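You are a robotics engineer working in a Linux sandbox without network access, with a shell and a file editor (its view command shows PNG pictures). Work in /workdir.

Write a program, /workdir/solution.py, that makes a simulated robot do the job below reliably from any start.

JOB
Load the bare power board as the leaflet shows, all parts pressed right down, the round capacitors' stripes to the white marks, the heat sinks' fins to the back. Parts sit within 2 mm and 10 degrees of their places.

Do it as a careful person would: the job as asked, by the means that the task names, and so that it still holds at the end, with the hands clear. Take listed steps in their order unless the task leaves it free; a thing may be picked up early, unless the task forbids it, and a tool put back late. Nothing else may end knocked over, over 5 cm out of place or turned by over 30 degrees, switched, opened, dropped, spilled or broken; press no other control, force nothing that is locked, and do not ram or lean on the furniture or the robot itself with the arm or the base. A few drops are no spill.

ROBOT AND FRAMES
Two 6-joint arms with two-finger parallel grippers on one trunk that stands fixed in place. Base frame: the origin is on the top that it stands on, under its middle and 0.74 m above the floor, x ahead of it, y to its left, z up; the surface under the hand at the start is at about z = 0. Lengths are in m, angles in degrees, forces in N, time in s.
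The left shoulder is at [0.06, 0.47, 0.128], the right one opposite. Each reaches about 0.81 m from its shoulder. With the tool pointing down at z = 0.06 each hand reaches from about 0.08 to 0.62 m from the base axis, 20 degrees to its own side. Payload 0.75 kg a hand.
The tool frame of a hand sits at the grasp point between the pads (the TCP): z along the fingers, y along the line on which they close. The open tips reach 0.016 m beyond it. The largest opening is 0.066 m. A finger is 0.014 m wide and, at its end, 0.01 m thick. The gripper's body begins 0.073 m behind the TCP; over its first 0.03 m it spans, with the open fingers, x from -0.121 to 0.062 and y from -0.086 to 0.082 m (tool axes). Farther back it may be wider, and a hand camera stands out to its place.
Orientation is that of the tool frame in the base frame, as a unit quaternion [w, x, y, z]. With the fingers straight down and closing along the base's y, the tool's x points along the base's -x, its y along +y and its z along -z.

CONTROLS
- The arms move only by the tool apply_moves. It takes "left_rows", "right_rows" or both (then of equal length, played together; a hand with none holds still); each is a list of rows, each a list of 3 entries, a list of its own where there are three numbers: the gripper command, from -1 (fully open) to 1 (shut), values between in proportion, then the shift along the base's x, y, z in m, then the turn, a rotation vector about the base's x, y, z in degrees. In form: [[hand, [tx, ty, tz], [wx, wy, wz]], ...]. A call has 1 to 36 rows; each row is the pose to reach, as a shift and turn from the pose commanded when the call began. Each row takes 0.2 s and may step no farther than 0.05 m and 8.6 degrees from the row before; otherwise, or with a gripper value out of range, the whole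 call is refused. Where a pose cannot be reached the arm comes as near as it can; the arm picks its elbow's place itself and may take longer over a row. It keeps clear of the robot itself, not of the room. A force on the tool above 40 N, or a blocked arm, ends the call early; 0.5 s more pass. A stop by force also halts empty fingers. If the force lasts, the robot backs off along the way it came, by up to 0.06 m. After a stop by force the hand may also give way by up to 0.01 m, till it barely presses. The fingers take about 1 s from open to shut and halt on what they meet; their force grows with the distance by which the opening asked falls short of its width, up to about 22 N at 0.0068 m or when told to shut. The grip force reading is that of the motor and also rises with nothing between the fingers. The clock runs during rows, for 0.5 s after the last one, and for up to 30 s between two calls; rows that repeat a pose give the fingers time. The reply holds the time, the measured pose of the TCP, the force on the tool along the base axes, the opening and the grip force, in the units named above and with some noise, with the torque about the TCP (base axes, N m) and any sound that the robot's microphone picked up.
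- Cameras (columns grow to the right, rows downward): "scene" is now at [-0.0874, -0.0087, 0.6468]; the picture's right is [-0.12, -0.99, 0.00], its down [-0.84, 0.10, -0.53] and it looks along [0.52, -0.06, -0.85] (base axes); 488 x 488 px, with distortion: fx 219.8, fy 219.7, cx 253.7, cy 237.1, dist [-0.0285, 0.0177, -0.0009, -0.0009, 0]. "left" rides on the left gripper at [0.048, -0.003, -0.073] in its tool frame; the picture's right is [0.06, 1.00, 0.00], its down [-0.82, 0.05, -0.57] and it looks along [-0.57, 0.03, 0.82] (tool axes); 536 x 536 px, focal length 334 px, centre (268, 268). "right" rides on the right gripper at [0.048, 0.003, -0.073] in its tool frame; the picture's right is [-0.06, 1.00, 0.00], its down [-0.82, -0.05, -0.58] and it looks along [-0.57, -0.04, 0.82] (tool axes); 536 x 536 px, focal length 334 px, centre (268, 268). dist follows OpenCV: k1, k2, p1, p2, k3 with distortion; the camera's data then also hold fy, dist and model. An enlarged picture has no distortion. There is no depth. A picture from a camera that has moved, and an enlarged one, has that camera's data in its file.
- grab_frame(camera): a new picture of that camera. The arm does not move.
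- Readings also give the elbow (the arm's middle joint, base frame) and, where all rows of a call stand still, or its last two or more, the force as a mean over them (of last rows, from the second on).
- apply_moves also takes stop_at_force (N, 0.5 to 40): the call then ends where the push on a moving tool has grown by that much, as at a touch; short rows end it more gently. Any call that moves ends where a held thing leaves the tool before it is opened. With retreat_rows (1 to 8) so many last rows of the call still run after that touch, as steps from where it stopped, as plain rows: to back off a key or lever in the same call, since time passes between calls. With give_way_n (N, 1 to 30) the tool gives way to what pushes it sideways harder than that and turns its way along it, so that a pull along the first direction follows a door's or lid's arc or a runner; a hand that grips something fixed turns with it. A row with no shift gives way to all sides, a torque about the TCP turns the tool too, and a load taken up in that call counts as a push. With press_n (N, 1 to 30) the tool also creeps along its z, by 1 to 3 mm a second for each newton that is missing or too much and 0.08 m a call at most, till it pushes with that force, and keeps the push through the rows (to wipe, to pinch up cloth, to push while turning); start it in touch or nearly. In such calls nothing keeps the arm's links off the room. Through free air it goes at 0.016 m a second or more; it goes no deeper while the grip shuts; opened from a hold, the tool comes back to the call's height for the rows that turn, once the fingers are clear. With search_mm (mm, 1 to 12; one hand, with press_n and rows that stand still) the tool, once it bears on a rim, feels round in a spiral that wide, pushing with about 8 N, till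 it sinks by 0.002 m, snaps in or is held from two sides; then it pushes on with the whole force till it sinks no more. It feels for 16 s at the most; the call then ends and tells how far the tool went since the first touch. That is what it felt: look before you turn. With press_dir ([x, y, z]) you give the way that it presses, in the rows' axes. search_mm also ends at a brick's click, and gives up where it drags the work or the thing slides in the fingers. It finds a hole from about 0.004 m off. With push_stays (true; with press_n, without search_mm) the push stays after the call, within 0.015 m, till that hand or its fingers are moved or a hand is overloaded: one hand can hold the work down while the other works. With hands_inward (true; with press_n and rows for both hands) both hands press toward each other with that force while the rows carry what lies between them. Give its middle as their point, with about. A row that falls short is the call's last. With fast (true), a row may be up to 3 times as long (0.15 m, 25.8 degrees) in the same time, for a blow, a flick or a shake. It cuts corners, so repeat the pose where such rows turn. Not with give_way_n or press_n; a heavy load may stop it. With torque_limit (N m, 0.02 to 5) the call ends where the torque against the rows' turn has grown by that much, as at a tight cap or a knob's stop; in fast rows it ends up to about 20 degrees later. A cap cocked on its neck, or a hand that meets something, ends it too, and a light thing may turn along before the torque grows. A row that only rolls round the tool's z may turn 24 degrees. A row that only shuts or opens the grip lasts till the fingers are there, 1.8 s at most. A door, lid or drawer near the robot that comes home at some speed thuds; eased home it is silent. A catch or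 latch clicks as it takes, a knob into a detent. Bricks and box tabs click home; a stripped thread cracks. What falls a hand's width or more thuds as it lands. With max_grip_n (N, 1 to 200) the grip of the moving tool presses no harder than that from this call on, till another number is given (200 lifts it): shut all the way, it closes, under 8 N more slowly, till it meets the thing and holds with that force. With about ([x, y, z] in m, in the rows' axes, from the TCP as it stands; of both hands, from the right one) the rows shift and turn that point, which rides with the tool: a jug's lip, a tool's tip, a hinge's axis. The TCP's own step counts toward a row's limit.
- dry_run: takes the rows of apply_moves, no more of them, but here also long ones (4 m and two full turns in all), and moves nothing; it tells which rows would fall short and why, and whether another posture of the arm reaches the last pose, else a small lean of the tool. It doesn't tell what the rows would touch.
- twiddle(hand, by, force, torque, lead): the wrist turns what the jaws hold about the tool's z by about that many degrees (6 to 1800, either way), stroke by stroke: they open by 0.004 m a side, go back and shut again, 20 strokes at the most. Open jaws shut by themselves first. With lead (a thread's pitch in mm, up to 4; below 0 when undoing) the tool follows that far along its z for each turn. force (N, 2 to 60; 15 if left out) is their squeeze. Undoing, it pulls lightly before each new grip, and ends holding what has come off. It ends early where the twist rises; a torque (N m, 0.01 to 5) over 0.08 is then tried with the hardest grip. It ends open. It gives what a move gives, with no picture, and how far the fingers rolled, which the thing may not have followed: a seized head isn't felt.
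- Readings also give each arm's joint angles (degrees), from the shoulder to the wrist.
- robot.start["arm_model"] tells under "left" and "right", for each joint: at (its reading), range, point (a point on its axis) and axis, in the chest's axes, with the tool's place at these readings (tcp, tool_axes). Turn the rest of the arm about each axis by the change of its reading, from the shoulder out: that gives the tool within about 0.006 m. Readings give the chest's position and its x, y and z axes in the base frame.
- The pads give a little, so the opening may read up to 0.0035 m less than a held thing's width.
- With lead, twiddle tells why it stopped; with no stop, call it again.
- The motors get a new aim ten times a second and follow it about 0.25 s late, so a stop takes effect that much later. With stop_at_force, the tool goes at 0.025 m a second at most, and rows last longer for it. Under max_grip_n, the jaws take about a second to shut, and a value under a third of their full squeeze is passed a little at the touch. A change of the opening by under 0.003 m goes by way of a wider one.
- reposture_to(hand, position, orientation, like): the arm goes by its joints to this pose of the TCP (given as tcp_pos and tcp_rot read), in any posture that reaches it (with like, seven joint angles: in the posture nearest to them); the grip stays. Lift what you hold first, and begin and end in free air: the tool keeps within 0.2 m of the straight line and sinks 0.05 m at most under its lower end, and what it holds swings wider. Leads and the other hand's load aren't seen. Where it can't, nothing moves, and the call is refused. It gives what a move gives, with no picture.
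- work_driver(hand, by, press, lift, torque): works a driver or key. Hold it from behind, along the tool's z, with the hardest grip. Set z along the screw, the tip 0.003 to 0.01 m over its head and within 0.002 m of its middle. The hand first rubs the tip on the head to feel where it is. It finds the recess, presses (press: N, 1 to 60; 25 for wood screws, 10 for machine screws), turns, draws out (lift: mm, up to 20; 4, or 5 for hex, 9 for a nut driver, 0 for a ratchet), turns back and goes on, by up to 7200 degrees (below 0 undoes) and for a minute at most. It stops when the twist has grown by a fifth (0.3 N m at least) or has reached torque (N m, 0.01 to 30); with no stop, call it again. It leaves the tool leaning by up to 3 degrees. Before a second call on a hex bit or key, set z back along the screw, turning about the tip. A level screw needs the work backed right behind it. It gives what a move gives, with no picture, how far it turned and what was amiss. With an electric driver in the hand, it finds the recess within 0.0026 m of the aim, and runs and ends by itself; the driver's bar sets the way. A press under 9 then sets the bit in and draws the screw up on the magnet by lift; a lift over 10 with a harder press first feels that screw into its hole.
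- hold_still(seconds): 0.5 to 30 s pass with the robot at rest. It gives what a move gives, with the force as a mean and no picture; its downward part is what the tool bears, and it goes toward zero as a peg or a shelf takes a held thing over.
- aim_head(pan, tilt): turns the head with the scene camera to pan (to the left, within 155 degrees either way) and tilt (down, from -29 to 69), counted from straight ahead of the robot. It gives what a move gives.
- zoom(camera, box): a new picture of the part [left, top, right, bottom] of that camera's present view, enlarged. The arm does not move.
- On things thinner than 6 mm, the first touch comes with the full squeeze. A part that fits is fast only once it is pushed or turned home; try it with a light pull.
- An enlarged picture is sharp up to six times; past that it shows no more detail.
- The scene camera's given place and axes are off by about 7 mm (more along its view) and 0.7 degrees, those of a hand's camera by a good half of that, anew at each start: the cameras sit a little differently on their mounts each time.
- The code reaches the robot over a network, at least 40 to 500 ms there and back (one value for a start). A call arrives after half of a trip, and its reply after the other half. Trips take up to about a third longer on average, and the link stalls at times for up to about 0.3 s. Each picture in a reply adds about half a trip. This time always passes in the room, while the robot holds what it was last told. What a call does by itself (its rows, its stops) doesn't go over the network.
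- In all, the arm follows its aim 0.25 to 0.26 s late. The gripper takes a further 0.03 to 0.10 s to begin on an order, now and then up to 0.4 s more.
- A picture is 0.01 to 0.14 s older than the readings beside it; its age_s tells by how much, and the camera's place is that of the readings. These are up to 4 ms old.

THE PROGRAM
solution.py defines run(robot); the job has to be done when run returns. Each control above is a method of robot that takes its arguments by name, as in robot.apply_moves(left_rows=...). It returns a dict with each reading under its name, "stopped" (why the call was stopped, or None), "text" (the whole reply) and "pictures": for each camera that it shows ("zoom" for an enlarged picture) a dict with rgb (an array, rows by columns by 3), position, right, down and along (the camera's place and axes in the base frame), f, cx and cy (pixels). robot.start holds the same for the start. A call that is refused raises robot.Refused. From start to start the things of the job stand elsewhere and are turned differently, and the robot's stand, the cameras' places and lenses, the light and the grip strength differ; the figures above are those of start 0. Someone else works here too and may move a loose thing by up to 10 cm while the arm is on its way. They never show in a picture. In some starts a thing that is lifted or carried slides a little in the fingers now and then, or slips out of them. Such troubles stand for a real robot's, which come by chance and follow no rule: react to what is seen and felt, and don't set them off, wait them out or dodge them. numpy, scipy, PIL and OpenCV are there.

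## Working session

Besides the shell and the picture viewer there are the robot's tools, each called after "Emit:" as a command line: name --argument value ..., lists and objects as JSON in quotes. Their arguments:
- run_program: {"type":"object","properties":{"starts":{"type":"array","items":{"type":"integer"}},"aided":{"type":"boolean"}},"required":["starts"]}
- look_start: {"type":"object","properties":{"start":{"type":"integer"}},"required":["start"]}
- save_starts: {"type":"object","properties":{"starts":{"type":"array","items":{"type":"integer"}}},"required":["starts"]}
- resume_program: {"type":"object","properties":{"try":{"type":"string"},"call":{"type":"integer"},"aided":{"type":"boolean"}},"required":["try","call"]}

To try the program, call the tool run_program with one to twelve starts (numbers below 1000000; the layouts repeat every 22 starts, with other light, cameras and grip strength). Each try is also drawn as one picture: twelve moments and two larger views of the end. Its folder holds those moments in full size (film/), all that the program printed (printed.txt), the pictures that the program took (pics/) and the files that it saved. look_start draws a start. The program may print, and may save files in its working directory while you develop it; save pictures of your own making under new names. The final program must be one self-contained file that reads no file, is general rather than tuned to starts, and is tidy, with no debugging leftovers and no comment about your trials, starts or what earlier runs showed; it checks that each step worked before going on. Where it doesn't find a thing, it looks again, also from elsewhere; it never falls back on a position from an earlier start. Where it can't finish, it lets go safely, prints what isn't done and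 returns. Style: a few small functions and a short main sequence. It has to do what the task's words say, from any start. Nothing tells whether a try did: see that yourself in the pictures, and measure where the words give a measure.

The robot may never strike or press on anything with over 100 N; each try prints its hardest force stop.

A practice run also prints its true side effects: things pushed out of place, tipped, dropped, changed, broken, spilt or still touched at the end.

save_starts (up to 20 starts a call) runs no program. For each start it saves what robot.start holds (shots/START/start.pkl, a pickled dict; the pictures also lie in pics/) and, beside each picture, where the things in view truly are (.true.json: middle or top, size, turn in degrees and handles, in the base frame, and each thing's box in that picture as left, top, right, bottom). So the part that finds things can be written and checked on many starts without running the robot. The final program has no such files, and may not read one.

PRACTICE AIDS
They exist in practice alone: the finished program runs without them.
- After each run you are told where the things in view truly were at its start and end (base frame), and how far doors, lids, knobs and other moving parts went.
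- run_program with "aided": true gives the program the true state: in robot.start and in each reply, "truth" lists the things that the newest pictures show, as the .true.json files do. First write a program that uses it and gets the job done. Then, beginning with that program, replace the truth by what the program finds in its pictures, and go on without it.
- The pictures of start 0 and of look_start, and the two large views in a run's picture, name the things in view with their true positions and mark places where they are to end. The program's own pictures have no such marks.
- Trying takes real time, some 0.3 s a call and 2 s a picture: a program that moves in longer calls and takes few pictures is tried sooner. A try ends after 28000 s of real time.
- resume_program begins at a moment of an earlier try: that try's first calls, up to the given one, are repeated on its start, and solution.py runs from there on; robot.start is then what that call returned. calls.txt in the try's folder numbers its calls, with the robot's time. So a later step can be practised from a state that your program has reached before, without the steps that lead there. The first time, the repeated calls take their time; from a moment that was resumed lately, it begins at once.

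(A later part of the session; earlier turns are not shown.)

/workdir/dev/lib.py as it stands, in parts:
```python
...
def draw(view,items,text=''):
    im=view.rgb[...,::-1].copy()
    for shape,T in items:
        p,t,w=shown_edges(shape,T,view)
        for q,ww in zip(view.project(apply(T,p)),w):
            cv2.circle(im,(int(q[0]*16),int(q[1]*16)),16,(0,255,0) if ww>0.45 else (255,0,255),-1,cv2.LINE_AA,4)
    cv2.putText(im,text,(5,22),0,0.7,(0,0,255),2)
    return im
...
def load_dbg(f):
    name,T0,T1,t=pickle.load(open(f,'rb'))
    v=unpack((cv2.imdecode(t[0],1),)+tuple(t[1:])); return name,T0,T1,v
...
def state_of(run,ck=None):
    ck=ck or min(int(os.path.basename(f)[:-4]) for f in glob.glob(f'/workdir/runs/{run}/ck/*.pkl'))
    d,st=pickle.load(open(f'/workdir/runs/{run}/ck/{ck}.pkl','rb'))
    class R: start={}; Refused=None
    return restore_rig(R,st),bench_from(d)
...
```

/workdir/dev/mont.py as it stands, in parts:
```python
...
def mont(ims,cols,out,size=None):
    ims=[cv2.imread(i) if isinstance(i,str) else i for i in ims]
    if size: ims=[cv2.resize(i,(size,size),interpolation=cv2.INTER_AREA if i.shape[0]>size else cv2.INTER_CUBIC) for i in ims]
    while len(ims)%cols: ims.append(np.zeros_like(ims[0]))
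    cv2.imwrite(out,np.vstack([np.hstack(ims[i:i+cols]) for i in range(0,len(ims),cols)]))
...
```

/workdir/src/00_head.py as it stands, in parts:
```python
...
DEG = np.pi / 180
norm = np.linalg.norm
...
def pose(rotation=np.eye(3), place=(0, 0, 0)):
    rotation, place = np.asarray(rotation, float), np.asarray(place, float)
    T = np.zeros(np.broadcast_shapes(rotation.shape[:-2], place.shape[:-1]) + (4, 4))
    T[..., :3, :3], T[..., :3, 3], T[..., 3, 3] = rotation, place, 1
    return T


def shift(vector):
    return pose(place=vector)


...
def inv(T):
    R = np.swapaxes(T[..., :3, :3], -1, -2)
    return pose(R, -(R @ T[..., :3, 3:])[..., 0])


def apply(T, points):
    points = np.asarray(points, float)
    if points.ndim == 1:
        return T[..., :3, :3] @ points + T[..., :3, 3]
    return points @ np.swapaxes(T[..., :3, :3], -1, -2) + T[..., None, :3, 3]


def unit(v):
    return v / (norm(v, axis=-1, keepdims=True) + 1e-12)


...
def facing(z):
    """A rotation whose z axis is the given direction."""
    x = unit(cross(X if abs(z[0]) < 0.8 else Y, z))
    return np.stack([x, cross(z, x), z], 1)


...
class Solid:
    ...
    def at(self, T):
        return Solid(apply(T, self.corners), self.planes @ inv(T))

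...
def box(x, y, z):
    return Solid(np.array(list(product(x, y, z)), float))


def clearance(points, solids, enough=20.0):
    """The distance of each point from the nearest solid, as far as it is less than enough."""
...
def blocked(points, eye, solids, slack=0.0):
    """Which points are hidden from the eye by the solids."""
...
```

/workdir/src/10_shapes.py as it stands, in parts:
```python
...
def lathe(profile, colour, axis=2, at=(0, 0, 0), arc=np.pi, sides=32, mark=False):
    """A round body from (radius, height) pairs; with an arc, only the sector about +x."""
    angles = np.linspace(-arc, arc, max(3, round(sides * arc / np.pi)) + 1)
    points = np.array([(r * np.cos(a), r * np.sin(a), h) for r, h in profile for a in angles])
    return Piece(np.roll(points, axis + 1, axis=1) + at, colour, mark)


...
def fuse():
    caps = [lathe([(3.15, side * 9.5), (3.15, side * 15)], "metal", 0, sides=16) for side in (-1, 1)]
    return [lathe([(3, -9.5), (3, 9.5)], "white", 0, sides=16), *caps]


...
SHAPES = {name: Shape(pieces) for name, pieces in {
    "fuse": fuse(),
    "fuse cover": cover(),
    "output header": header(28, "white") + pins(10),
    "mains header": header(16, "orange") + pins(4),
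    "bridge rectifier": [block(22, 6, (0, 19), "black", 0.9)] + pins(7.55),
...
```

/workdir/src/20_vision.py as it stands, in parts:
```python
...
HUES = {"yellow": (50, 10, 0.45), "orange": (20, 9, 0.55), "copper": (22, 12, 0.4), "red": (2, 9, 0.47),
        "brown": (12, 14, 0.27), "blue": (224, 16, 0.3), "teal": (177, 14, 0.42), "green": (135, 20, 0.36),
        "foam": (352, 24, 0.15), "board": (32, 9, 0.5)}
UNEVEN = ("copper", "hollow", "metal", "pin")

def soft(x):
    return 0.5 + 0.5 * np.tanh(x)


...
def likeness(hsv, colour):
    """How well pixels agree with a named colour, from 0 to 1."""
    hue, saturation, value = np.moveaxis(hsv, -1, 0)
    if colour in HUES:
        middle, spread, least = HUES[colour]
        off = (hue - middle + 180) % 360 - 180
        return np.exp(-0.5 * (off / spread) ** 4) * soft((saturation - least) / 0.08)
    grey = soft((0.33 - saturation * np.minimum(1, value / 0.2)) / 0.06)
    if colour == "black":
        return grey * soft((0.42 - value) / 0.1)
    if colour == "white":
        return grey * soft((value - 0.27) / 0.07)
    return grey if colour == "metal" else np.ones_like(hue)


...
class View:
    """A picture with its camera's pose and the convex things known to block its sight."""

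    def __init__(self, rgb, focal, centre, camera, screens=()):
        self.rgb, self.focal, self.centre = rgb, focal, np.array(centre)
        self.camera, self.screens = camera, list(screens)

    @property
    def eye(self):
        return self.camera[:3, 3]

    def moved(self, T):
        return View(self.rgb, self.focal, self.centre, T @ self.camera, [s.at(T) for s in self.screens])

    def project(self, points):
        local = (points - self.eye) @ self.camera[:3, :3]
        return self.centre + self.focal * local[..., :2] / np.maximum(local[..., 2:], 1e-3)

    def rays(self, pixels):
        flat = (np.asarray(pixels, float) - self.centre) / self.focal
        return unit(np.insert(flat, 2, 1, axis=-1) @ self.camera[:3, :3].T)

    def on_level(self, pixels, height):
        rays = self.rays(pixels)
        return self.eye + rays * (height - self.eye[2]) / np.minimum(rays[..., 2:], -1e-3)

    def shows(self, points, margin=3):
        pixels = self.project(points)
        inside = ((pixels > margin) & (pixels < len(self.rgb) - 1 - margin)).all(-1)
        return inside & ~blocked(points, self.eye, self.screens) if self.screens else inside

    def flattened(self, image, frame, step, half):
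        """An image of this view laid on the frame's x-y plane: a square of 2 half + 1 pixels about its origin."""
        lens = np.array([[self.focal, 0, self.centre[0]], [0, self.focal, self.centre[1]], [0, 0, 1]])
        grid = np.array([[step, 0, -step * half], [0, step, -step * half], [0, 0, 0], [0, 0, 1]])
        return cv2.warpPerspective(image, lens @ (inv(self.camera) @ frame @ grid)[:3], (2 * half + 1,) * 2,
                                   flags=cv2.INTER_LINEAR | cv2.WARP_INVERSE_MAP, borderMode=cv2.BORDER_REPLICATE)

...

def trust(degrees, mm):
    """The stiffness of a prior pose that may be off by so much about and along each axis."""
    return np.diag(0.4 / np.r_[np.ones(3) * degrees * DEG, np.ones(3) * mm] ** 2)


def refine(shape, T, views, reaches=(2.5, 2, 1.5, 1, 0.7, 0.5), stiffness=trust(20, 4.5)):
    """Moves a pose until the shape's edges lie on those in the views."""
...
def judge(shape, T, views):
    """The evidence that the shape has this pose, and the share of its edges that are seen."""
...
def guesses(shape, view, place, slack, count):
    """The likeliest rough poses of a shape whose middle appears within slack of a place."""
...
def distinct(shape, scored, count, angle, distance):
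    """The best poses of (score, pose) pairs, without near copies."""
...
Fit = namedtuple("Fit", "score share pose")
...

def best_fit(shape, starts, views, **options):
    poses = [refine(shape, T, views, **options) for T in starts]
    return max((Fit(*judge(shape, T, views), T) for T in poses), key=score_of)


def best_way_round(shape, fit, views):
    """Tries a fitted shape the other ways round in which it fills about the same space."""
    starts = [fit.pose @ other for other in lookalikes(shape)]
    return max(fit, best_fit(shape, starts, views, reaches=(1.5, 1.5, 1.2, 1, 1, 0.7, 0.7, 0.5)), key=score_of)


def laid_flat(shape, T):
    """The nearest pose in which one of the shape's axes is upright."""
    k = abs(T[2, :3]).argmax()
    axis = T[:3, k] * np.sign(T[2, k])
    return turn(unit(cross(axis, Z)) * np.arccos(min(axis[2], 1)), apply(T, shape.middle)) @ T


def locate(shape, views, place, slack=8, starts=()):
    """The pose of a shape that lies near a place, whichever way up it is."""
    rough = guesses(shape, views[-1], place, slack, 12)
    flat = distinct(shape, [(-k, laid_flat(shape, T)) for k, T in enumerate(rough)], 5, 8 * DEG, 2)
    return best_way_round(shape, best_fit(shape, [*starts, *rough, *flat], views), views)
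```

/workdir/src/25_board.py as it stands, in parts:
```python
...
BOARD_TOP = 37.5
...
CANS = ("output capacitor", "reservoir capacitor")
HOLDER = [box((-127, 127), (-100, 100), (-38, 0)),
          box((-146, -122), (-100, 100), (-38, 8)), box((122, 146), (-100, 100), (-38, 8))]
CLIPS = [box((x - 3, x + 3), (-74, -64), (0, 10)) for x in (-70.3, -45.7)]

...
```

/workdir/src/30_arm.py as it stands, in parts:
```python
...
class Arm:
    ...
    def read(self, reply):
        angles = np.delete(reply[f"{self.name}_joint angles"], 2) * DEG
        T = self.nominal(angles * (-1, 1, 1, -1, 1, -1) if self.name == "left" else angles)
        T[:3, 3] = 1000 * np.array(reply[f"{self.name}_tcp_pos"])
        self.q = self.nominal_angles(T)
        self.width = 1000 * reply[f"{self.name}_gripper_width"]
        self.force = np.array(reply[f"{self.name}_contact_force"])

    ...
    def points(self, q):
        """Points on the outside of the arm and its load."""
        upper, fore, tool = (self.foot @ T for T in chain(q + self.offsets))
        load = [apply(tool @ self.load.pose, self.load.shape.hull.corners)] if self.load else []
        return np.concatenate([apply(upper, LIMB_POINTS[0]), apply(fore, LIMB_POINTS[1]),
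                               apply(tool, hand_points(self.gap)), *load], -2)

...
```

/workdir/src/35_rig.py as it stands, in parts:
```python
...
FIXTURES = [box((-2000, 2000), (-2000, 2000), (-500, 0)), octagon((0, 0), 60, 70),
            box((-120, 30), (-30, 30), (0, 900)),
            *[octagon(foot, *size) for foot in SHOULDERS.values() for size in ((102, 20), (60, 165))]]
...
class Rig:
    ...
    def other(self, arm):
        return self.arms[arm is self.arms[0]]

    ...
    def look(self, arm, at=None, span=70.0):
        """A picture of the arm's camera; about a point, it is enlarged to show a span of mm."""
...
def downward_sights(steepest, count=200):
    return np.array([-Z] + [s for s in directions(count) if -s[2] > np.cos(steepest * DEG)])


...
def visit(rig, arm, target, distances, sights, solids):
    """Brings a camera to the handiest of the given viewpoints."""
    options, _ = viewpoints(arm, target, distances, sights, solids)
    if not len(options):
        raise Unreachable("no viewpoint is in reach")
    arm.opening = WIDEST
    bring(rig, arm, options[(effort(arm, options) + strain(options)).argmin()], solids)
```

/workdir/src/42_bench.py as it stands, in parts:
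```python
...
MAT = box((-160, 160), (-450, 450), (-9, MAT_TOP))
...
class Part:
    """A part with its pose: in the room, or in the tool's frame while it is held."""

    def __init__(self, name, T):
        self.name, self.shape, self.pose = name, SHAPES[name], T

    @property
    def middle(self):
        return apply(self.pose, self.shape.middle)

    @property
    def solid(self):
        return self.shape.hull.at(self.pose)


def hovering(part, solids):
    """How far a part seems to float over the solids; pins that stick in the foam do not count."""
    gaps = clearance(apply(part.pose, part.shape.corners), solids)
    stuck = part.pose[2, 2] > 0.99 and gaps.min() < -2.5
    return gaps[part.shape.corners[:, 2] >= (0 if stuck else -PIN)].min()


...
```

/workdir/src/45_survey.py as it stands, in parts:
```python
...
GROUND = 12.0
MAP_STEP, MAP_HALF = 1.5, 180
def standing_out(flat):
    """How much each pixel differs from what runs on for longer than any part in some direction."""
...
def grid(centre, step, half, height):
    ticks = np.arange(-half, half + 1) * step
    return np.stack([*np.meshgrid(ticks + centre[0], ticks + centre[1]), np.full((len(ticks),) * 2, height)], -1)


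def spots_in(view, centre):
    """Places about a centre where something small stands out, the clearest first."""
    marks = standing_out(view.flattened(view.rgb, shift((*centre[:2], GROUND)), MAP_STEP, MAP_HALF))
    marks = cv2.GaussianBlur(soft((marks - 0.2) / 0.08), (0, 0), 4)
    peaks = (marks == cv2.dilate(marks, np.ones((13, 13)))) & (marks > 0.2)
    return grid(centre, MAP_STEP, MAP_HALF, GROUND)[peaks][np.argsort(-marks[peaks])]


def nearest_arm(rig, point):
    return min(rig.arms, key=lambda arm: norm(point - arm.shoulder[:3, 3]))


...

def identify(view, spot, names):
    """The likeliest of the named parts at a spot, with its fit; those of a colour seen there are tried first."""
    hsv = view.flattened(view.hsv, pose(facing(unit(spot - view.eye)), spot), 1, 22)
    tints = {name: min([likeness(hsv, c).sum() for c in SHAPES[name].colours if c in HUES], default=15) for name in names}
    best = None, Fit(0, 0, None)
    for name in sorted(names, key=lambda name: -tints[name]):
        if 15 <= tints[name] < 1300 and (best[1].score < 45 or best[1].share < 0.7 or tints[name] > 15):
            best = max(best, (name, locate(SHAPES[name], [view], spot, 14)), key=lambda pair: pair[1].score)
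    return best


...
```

View /tmp/m.png

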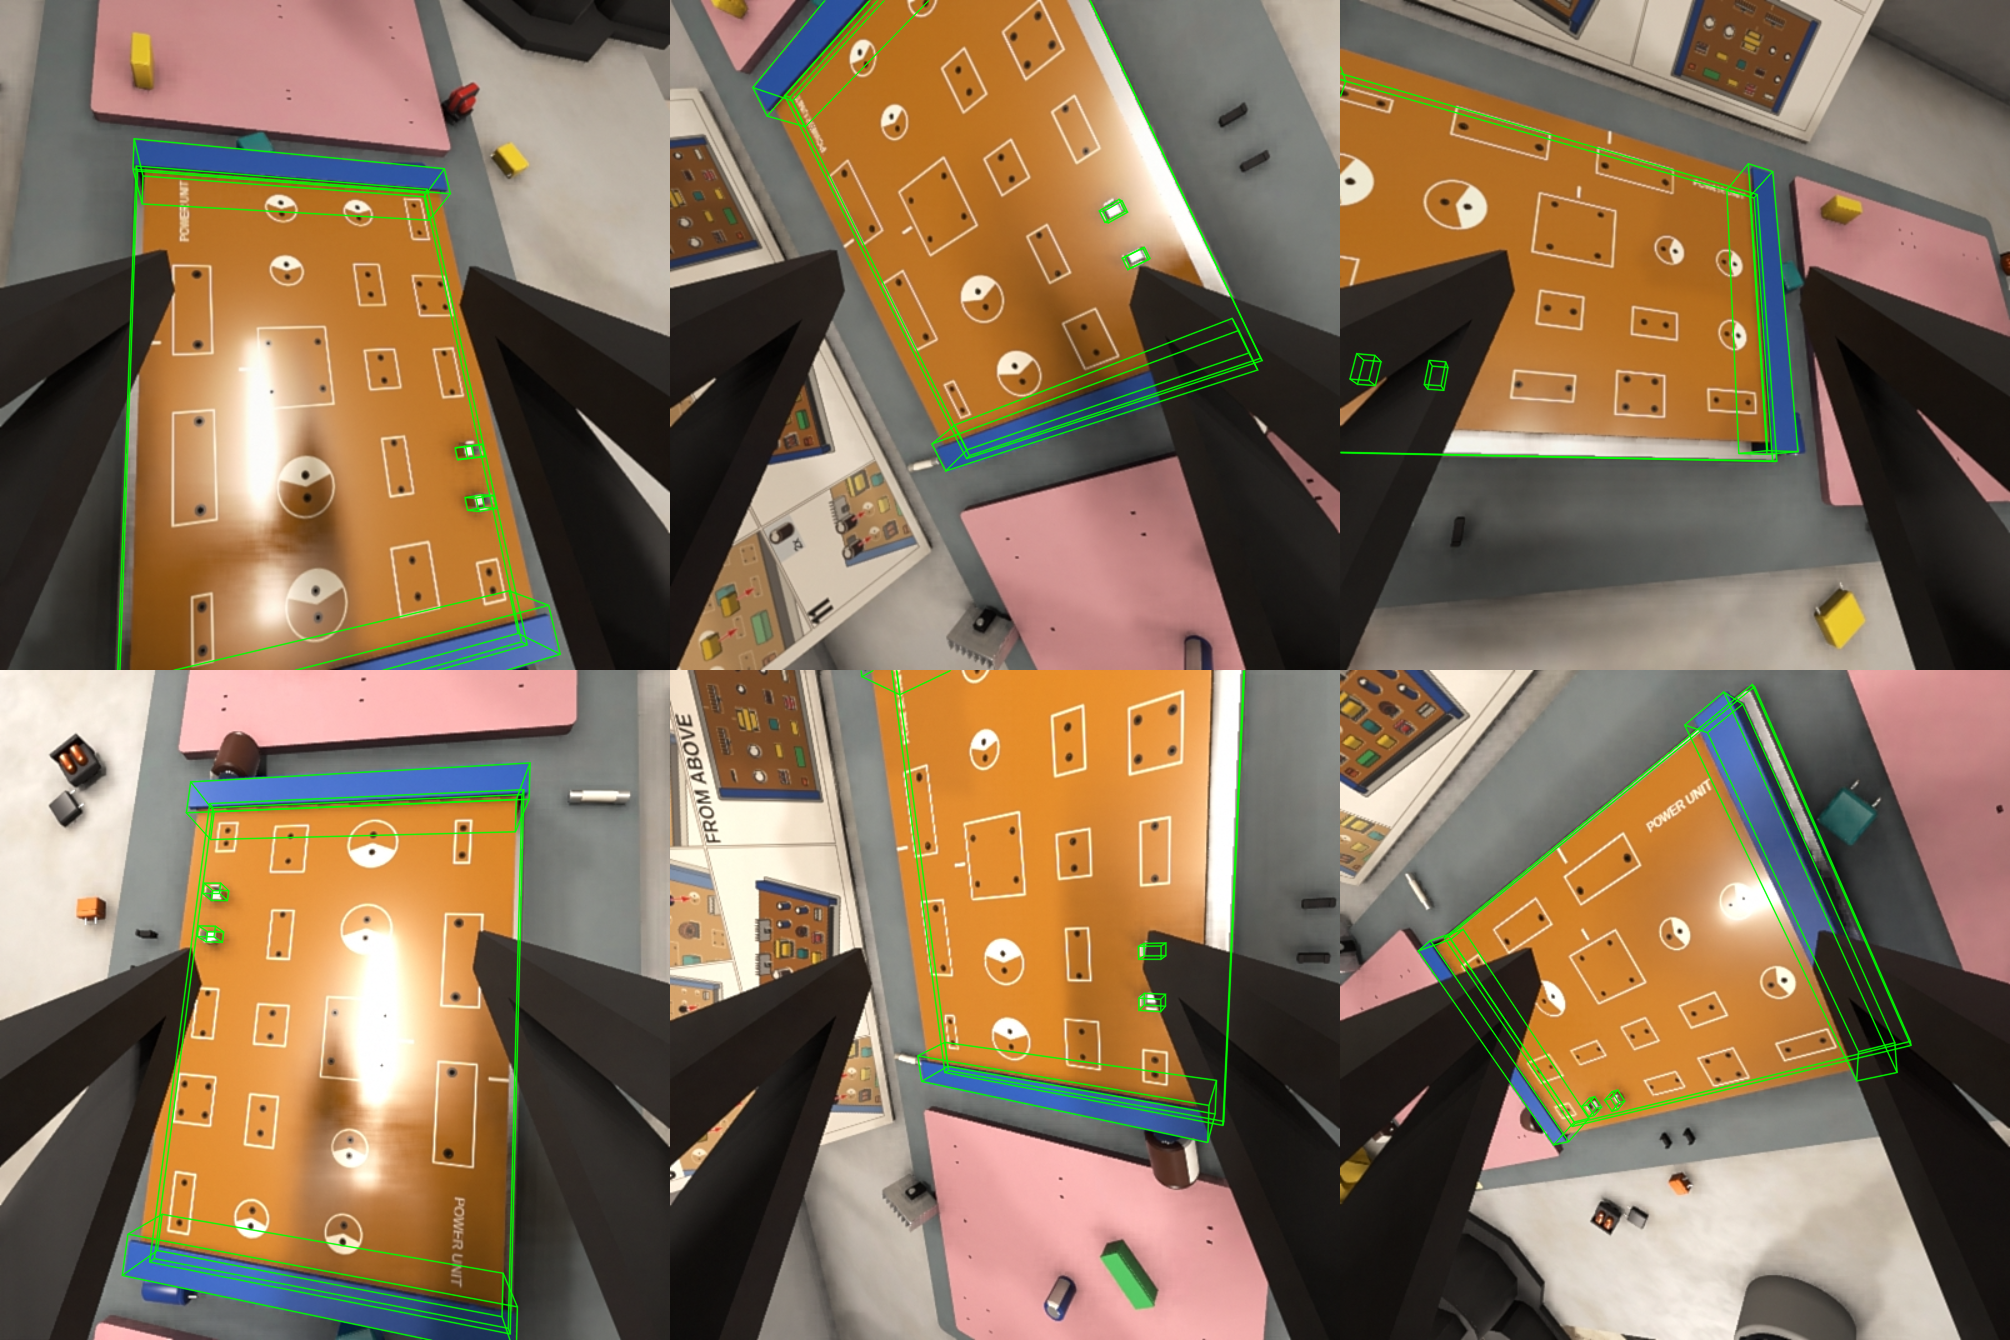

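```bash
cd /workdir && python3 - <<'E'
def sub(p,a,b,n=1):
    s=open(p).read(); assert a in s,(p,a); open(p,'w').write(s.replace(a,b))
# shapes / vision
sub('src/10_shapes.py','return [lathe([(3, -9.5), (3, 9.5)], "white", 0, sides=16), *caps]','return [lathe([(3, -9.5), (3, 9.5)], "ceramic", 0, sides=16), *caps]')
sub('src/20_vision.py','UNEVEN = ("copper", "hollow", "metal", "pin")','UNEVEN = ("ceramic", "copper", "hollow", "metal", "pin")')
sub('src/20_vision.py','return grey if colour == "metal" else','return grey if colour in ("ceramic", "metal") else')
sub('src/20_vision.py','''def trust(degrees, mm):
    """The stiffness of a prior pose that may be off by so much about and along each axis."""
    return np.diag(0.4 / np.r_[np.ones(3) * degrees * DEG, np.ones(3) * mm] ** 2)
''','''def trust(degrees, mm, axes=np.eye(3)):
    """The stiffness of a prior pose that may be off by so much about and along each of the axes."""
    axes = np.kron(np.eye(2), axes)
    return axes * 0.4 / np.r_[np.ones(3) * degrees * DEG, np.ones(3) * mm] ** 2 @ axes.T
''')
sub('src/20_vision.py','''def best_fit(shape, starts, views, **options):
    poses = [refine(shape, T, views, **options) for T in starts]
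    return max((Fit(*judge(shape, T, views), T) for T in poses), key=score_of)
''','''def best_fit(shape, starts, views, **options):
    poses = [refine(shape, T, views, **options) for T in starts]
    return max((Fit(*judge(shape, T, views), T) for T in poses), key=score_of)
''')
sub('src/20_vision.py','''def locate(shape, views, place, slack=8, starts=()):
    """The pose of a shape that lies near a place, whichever way up it is."""
    rough = guesses(shape, views[-1], place, slack, 12)
    flat = distinct(shape, [(-k, laid_flat(shape, T)) for k, T in enumerate(rough)], 5, 8 * DEG, 2)
    return best_way_round(shape, best_fit(shape, [*starts, *rough, *flat], views), views)
''','''def spot_fit(shape, views, place, slack, count, starts=()):
    """The best of so many tries at fitting a shape near a place."""
    rough = guesses(shape, views[-1], place, slack, count)
    flat = distinct(shape, [(-k, laid_flat(shape, T)) for k, T in enumerate(rough)], count // 2, 8 * DEG, 2)
    return best_fit(shape, [*starts, *rough, *flat], views)


def locate(shape, views, place, slack, starts=()):
    """The pose of a shape that lies near a place, whichever way up it is."""
    return best_way_round(shape, spot_fit(shape, views, place, slack, 12, starts), views)
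''')
sub('src/25_board.py','''HOLDER = [box((-127, 127), (-100, 100), (-38, 0)),
          box((-146, -122), (-100, 100), (-38, 8)), box((122, 146), (-100, 100), (-38, 8))]
''','''RAILS = [box(x, (-95, 95), (-38, 5)) for x in ((-140, -122), (118, 136))]
HOLDER = [box((-146, 143), (-99, 99), (-38, -26)), box((-124, 120), (-90, 90), (-38, 0)), *RAILS]
''')
sub('src/42_bench.py','''    """A part with its pose: in the room, or in the tool's frame while it is held."""

    def __init__(self, name, T):
        self.name, self.shape, self.pose = name, SHAPES[name], T
''','''    """A part with its pose (in the room, or in the tool's frame while it is held) and the evidence for it."""

    def __init__(self, name, T, score=99.0):
        self.name, self.shape, self.pose, self.score = name, SHAPES[name], T, score
''')
sub('src/42_bench.py','''    @property
    def furniture(self):
        return FIXTURES + self.foams + [MAT.at(self.mat), self.leaflet] + [s.at(self.board) for s in HOLDER]
''','''    @property
    def holder(self):
        return [s.at(self.board) for s in HOLDER]

    @property
    def furniture(self):
        return FIXTURES + self.foams + [MAT.at(self.mat), self.leaflet] + self.holder
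''')
s=open('src/45_survey.py').read()
a=s.index('def spots_in'); b=s.index('def nearest_arm'); c=s.index('def identify')
s=s[:a]+'''def spots_in(view, centre, hues):
    """Places about a centre where something small stands out and has the given hues, the clearest first."""
    def flat(image):
        return view.flattened(image, shift((*centre[:2], GROUND)), MAP_STEP, MAP_HALF)

    marks = soft((standing_out(flat(view.rgb)) - 0.2) / 0.08)
    for hue in hues:
        marks *= 2.5 * flat(likeness(view.hsv, hue))
    marks = cv2.GaussianBlur(marks, (0, 0), 4)
    peaks = (marks == cv2.dilate(marks, np.ones((13, 13)))) & (marks > 0.2)
    return grid(centre, MAP_STEP, MAP_HALF, GROUND)[peaks][np.argsort(-marks[peaks])]


'''+s[b:c]+'''def hues_of(name):
    return set(SHAPES[name].colours) & set(HUES)


def identify(view, spot, names):
    """The likeliest of the named parts at a spot; the grey ones are tried if no coloured one is plain."""
    hsv = view.flattened(view.hsv, pose(facing(unit(spot - view.eye)), spot), 1, 22)
    coloured = [name for name in names for hue in hues_of(name) if 15 < likeness(hsv, hue).sum() < 1300]
    fits = {name: spot_fit(SHAPES[name], [view], spot, 14, 8) for name in coloured}
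    if not any(fit.score > 30 and fit.share > 0.6 for fit in fits.values()):
        fits |= {name: spot_fit(SHAPES[name], [view], spot, 14, 8) for name in names if not hues_of(name)}
    if not fits:
        return None
    name = max(fits, key=lambda name: fits[name].score)
    fit = best_way_round(SHAPES[name], fits[name], [view])
    note("spot", Part(name, fit.pose), fit, [view])
    return Part(name, fit.pose, fit.score) if fit.score > 5 and fit.share > 0.42 else None


def in_full_view(view, points, margin):
    """Whether a view shows the points with their surroundings, and from near enough."""
    around = [view.shows(points + margin * move) for move in (0 * Z, X, -X, Y, -Y)]
    return np.all(around, 0) & (norm(points - view.eye, axis=1) < 430)


class Search:
    """A look over the bench for parts of some names: on and about the mat, or farther and on the board too."""

    def __init__(self, rig, bench, names, wide, hues=frozenset()):
        self.rig, self.bench, self.names, self.wide, self.hues = rig, bench, names, wide, hues
        self.tried = []

    def possible(self, points):
        """Whether parts could lie at these points."""
        bench, margin = self.bench, 190 if self.wide else 85
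        free = clearance(points + 20 * Z, [*FIXTURES, bench.leaflet] + ([] if self.wide else bench.holder)) > 4
        return free & (abs(points - bench.mat[:3, 3])[:, :2] < MAT.corners.max(0)[:2] + margin).all(1)

    def new_spots(self, view, centre):
        """Spots that have not been looked into and that nothing known accounts for."""
        bench = self.bench
        for spot in spots_in(view, centre, self.hues):
            raised = view.on_level(view.project(spot), BOARD_TOP + 7)
            on_board = (abs(apply(inv(bench.board), raised)[:2]) < (125, 90)).all()
            known = [s.at(bench.board) for s in CLIPS] if on_board else bench.holder
            known += [part.solid for part in bench.loose + bench.seated
                      if part.score > 30 and self.hues <= hues_of(part.name)]
            spot = raised if on_board else spot
            if (self.wide or not on_board) and all(norm(spot - other) > 14 for other in self.tried) \\
                    and self.possible(spot[None])[0] and in_full_view(view, spot[None], 25)[0] \\
                    and not blocked(spot[None] - 2 * Z, view.eye, known, -2.5)[0]:
                self.tried.append(spot)
                yield spot

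    def look_into(self, arm, spot):
        """Records the part at a spot, slid along the line of sight until it rests on something."""
        bench, view = self.bench, self.rig.look(arm, spot, 90)
        part = identify(view, spot, self.names)
        if part and sum(norm(part.middle - place) < 15 for place in bench.mistakes) < 2:
            for _ in range(3):
                gap = np.clip(hovering(part, bench.furniture), -6, 6)
                part.pose = shift(unit(part.middle - view.eye) * gap) @ part.pose
            same = [other for other in bench.loose if other.name == part.name and norm(part.middle - other.middle) < 14]
            bench.loose = [other for other in bench.loose if other not in same]
            bench.loose.append(max([part, *same], key=score_of))
            return part.score > 30 and not same
        return False

    def run(self, near, enough):
        """Goes outward from a place until so many new parts are plain or all has been seen."""
        rig, bench = self.rig, self.bench
        unseen = grid(bench.mat[:2, 3], 35, 19, GROUND).reshape(-1, 3)
        unseen = unseen[self.possible(unseen) & (unseen[:, 0] > 20)]
        unseen[clearance(unseen, bench.holder) < 3, 2] = BOARD_TOP + 12
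        while len(unseen):
            unseen = unseen[np.argsort(norm(unseen - near, axis=1))]
            centre = unseen[norm(unseen - unseen[0], axis=1) < 130].mean(0)
            arm = nearest_arm(rig, centre)
            try:
                visit(rig, arm, centre, (310, 250), downward_sights(35), bench.no_go)
            except Unreachable:
                unseen = unseen[norm(unseen - unseen[0], axis=1) > 60]
                continue
            view = rig.look(arm)
            view.screens += [bench.leaflet, *FIXTURES[1:]]
            note("overview", centre, len(unseen))
            for spot in self.new_spots(view, centre):
                enough -= self.look_into(arm, spot)
                if not enough:
                    return
            unseen = unseen[~in_full_view(view, unseen, 38) & (norm(unseen - unseen[0], axis=1) > 40)]
'''
open('src/45_survey.py','w').write(s)
E
cd dev; cat > t_sur.py <<'E'
from lib import *
import types
run=sys.argv[1]; rig,b=state_of(run); b.loose=[]
fs=sorted(glob.glob(f'../runs/{run}/dbg/*spot.pkl'))
S=Search(rig,b,list(SHAPES),False); ims=[]; t0=time.process_time()
def note(k,p,fit,views): ims.append(draw(views[0],[(p.shape,fit.pose)],'%s %.0f %.2f'%(p.name[:12],*fit[:2])))
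for f in fs:
    name,T0,T1,v=load_dbg(f); spot=v.on_level(np.array([len(v.rgb)/2]*2),GROUND)
    if not S.possible(spot[None])[0] or blocked(spot[None]-2*Z,v.eye,b.holder,-2.5)[0] or any(norm(spot-o)<14 for o in S.tried): continue
    S.tried.append(spot); identify(v,spot,S.names)
print(len(ims),time.process_time()-t0)
mont(ims,10,f'/tmp/s_{run}.png',190)
E
cat mont.py; python3 t_sur.py 014_start3 & python3 t_sur.py 014_start6; wait
```

```text
import cv2,sys,numpy as np,glob
def mont(ims,cols,out,size=None):
    ims=[cv2.imread(i) if isinstance(i,str) else i for i in ims]
    if size: ims=[cv2.resize(i,(size,size),interpolation=cv2.INTER_AREA if i.shape[0]>size else cv2.INTER_CUBIC) for i in ims]
    while len(ims)%cols: ims.append(np.zeros_like(ims[0]))
    cv2.imwrite(out,np.vstack([np.hstack(ims[i:i+cols]) for i in range(0,len(ims),cols)]))
if __name__=='__main__':
    mont(sys.argv[4:],int(sys.argv[2]),sys.argv[1],int(sys.argv[3]))
spot fuse cover 82 0.78 at (149.6 -102.3 10.7) moved (-0.0 0.0 0.0) (0.0 0.0 0.0)
spot line choke 109 0.79 at (138.8 146.1 8.1) moved (-0.0 0.0 0.0) (0.0 -0.0 -0.0)
spot ring choke 50 0.60 at (179.7 -366.7 12.0) moved (0.0 -0.0 0.0) (-0.0 -0.0 0.0)
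spot bridge rectifier 31 0.68 at (129.2 108.7 8.1) moved (0.0 0.0 0.0) (-0.0 -0.0 -0.0)
spot output capacitor 72 0.81 at (223.9 -352.4 14.1) moved (0.0 -0.0 0.0) (0.0 -0.0 0.0)
spot mains header 64 0.83 at (166.3 32.8 7.6) moved (0.0 -0.0 -0.0) (-0.0 0.0 -0.0)
spot fuse 25 0.64 at (111.3 -237.4 12.2) moved (0.0 0.0 0.0) (0.0 -0.0 -0.0)
spot fuse 7 0.47 at (216.1 -9.1 12.2) moved (0.0 -0.0 0.0) (-0.0 0.0 0.0)
spot fuse 5 0.46 at (213.9 -135.3 12.8) moved (0.0 -0.0 0.0) (-0.0 0.0 -0.0)
spot fuse 6 0.46 at (217.5 14.4 12.4) moved (0.0 -0.0 -0.0) (-0.0 0.0 0.0)
spot fuse 7 0.49 at (213.9 -159.4 12.6) moved (0.0 0.0 0.0) (0.0 -0.0 -0.0)
spot mains capacitor 63 0.79 at (449.0 -344.0 14.0) moved (-0.0 -0.0 0.0) (-0.0 0.0 -0.0)
spot reservoir capacitor 77 0.82 at (275.0 120.0 22.7) moved (-0.0 0.0 -0.0) (0.0 -0.0 0.0)
spot bridge rectifier 52 0.81 at (498.6 -105.6 8.6) moved (-0.0 -0.0 -0.0) (-0.0 -0.0 -0.0)
spot heat sink 112 0.75 at (502.6 232.4 22.0) moved (-0.0 -0.0 -0.0) (-0.0 -0.0 0.0)
spot standby transformer 91 0.75 at (483.7 -288.2 21.9) moved (-0.0 0.0 -0.0) (-0.0 -0.0 0.0)
spot relay 59 0.82 at (473.9 -169.6 14.3) moved (-0.0 -0.0 -0.0) (-0.0 0.0 0.0)
spot relay 20 0.69 at (376.1 -201.8 11.5) moved (-0.0 -0.0 0.0) (-0.0 0.0 -0.0)
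spot fuse 3 0.39 at (339.6 -353.7 9.6) moved (-0.0 0.0 0.0) (-0.0 0.0 0.0)
spot heat sink 46 0.56 at (444.6 109.7 22.3) moved (-0.0 0.0 0.0) (0.0 0.0 0.0)
spot mains capacitor 63 0.72 at (199.0 -451.0 12.0) moved (0.0 -0.0 -0.0) (0.0 -0.0 0.0)
spot reservoir capacitor 7 0.37 at (452.0 -230.7 13.0) moved (-0.0 -0.0 -0.0) (0.0 0.0 0.0)
spot fuse 25 0.64 at (486.5 96.7 12.5) moved (0.0 0.0 0.0) (-0.0 0.0 0.0)
spot heat sink 100 0.62 at (187.7 -590.9 15.1) moved (0.0 -0.0 0.0) (0.0 0.0 0.0)
spot standby transformer 77 0.70 at (206.2 -262.8 21.5) moved (-0.0 -0.0 -0.0) (0.0 -0.0 0.0)
spot output capacitor 53 0.78 at (265.2 -190.6 15.1) moved (0.0 -0.0 0.0) (-0.0 0.0 -0.0)
spot mains capacitor 61 0.70 at (160.0 -225.4 12.5) moved (0.0 0.0 0.0) (0.0 -0.0 -0.0)
spot output capacitor 37 0.67 at (339.9 -584.3 17.7) moved (0.0 0.0 -0.0) (0.0 0.0 0.0)
spot fuse cover 40 0.77 at (301.6 220.7 15.7) moved (0.0 -0.0 -0.0) (0.0 0.0 0.0)
spot output header 47 0.75 at (297.2 -625.5 13.0) moved (0.0 0.0 -0.0) (0.0 -0.0 0.0)
spot output capacitor 43 0.71 at (355.4 261.6 16.5) moved (-0.0 0.0 -0.0) (0.0 0.0 -0.0)
spot main transformer 117 0.70 at (147.4 103.0 16.6) moved (0.0 -0.0 -0.0) (-0.0 0.0 -0.0)
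spot output header 14 0.49 at (433.5 108.2 18.1) moved (-0.0 -0.0 -0.0) (-0.0 0.0 -0.0)
spot reservoir capacitor 49 0.78 at (145.9 172.9 8.7) moved (0.0 0.0 -0.0) (0.0 0.0 0.0)
spot bridge rectifier 6 0.59 at (438.9 96.7 1.7) moved (-0.0 0.0 -0.0) (-0.0 -0.0 -0.0)
spot reservoir capacitor 98 0.86 at (149.5 18.0 10.2) moved (0.0 -0.0 0.0) (-0.0 -0.0 0.0)
spot output capacitor 52 0.78 at (350.2 111.9 20.5) moved (-0.0 0.0 -0.0) (-0.0 -0.0 0.0)
spot ring choke 51 0.62 at (448.9 -495.0 6.8) moved (0.0 -0.0 0.0) (-0.0 0.0 0.0)
spot output capacitor 35 0.71 at (342.8 -422.2 13.8) moved (-0.0 0.0 -0.0) (0.0 0.0 0.0)
spot ring choke 7 0.53 at (251.1 -234.9 14.7) moved (0.0 -0.0 0.0) (0.0 0.0 -0.0)
spot output header 60 0.73 at (350.1 -484.2 12.2) moved (-0.0 0.0 -0.0) (-0.0 0.0 -0.0)
spot bridge rectifier 13 0.57 at (268.3 -616.3 14.6) moved (0.0 0.0 -0.0) (-0.0 -0.0 0.0)
spot main transformer 108 0.68 at (460.3 437.8 21.4) moved (-0.0 -0.0 -0.0) (-0.0 0.0 0.0)
spot heat sink 21 0.46 at (197.8 205.5 17.1) moved (-0.0 0.0 0.0) (0.0 0.0 0.0)
spot fuse 3 0.38 at (184.7 94.8 11.9) moved (-0.0 -0.0 -0.0) (0.0 0.0 0.0)
spot reservoir capacitor 43 0.61 at (311.6 431.1 12.6) moved (0.0 -0.0 -0.0) (0.0 0.0 0.0)
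spot fuse 4 0.42 at (200.5 219.3 16.2) moved (-0.0 0.0 0.0) (0.0 0.0 -0.0)
spot reservoir capacitor 12 0.32 at (468.6 335.0 4.7) moved (0.0 -0.0 -0.0) (-0.0 0.0 0.0)
spot mains capacitor 10 0.33 at (161.8 320.9 11.5) moved (0.0 -0.0 0.0) (0.0 0.0 0.0)
spot heat sink 43 0.48 at (188.4 -475.4 12.5) moved (0.0 0.0 -0.0) (-0.0 0.0 -0.0)
spot bridge rectifier 11 0.58 at (239.9 -9.7 12.6) moved (-0.0 0.0 -0.0) (-0.0 0.0 0.0)
spot line choke 79 0.75 at (549.2 252.7 13.9) moved (-0.0 -0.0 -0.0) (0.0 -0.0 0.0)
spot fuse 1 0.44 at (202.8 376.7 9.6) moved (0.0 0.0 -0.0) (-0.0 0.0 0.0)
spot mains header 55 0.77 at (403.3 285.4 6.4) moved (-0.0 0.0 -0.0) (0.0 -0.0 -0.0)
spot fuse 1 0.47 at (486.2 224.6 0.5) moved (0.0 -0.0 -0.0) (-0.0 -0.0 0.0)
spot fuse 6 0.44 at (201.8 484.1 14.0) moved (0.0 0.0 -0.0) (0.0 -0.0 -0.0)
spot bridge rectifier 16 0.56 at (354.8 -613.4 12.6) moved (-0.0 0.0 -0.0) (0.0 0.0 0.0)
spot reservoir capacitor 25 0.37 at (244.6 373.1 6.3) moved (0.0 -0.0 0.0) (-0.0 -0.0 -0.0)
spot fuse -7 0.20 at (157.7 349.8 10.7) moved (0.0 0.0 0.0) (-0.0 0.0 -0.0)
0 113.722419811
spot heat sink 89 0.62 at (192.6 -475.3 19.5) moved (-0.0 0.0 -0.0) (0.0 0.0 0.0)
spot reservoir capacitor 7 0.26 at (271.0 -445.1 8.9) moved (-0.0 -0.0 -0.0) (0.0 0.0 0.0)
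spot output header 3 0.39 at (256.4 416.3 13.2) moved (-0.0 0.0 -0.0) (-0.0 -0.0 -0.0)
spot reservoir capacitor 27 0.39 at (238.7 -444.5 10.6) moved (0.0 -0.0 0.0) (0.0 -0.0 0.0)
spot bridge rectifier 0 0.44 at (246.0 -488.3 14.8) moved (-0.0 -0.0 -0.0) (0.0 -0.0 0.0)
spot mains capacitor 37 0.69 at (379.5 317.6 14.6) moved (0.0 0.0 -0.0) (0.0 -0.0 -0.0)
0 134.05352598399998Traceback (most recent call last):
  File "/workdir/dev/t_sur.py", line 12, in <module>
    mont(ims,10,f'/tmp/s_{run}.png',190)
    ~~~~^^^^^^^^^^^^^^^^^^^^^^^^^^^^^^^^
  File "/workdir/dev/mont.py", line 6, in mont
    cv2.imwrite(out,np.vstack([np.hstack(ims[i:i+cols]) for i in range(0,len(ims),cols)]))
                    ~~~~~~~~~^^^^^^^^^^^^^^^^^^^^^^^^^^^^^^^^^^^^^^^^^^^^^^^^^^^^^^^^^^^^
    return _nx.concatenate(arrs, 0, dtype=dtype, casting=casting)
           ~~~~~~~~~~~~~~~^^^^^^^^^^^^^^^^^^^^^^^^^^^^^^^^^^^^^^^
ValueError: need at least one array to concatenate
Traceback (most recent call last):
  File "/workdir/dev/t_sur.py", line 12, in <module>
    mont(ims,10,f'/tmp/s_{run}.png',190)
    ~~~~^^^^^^^^^^^^^^^^^^^^^^^^^^^^^^^^
  File "/workdir/dev/mont.py", line 6, in mont
    cv2.imwrite(out,np.vstack([np.hstack(ims[i:i+cols]) for i in range(0,len(ims),cols)]))
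                    ~~~~~~~~~^^^^^^^^^^^^^^^^^^^^^^^^^^^^^^^^^^^^^^^^^^^^^^^^^^^^^^^^^^^^
ValueError: need at least one array to concatenate
```

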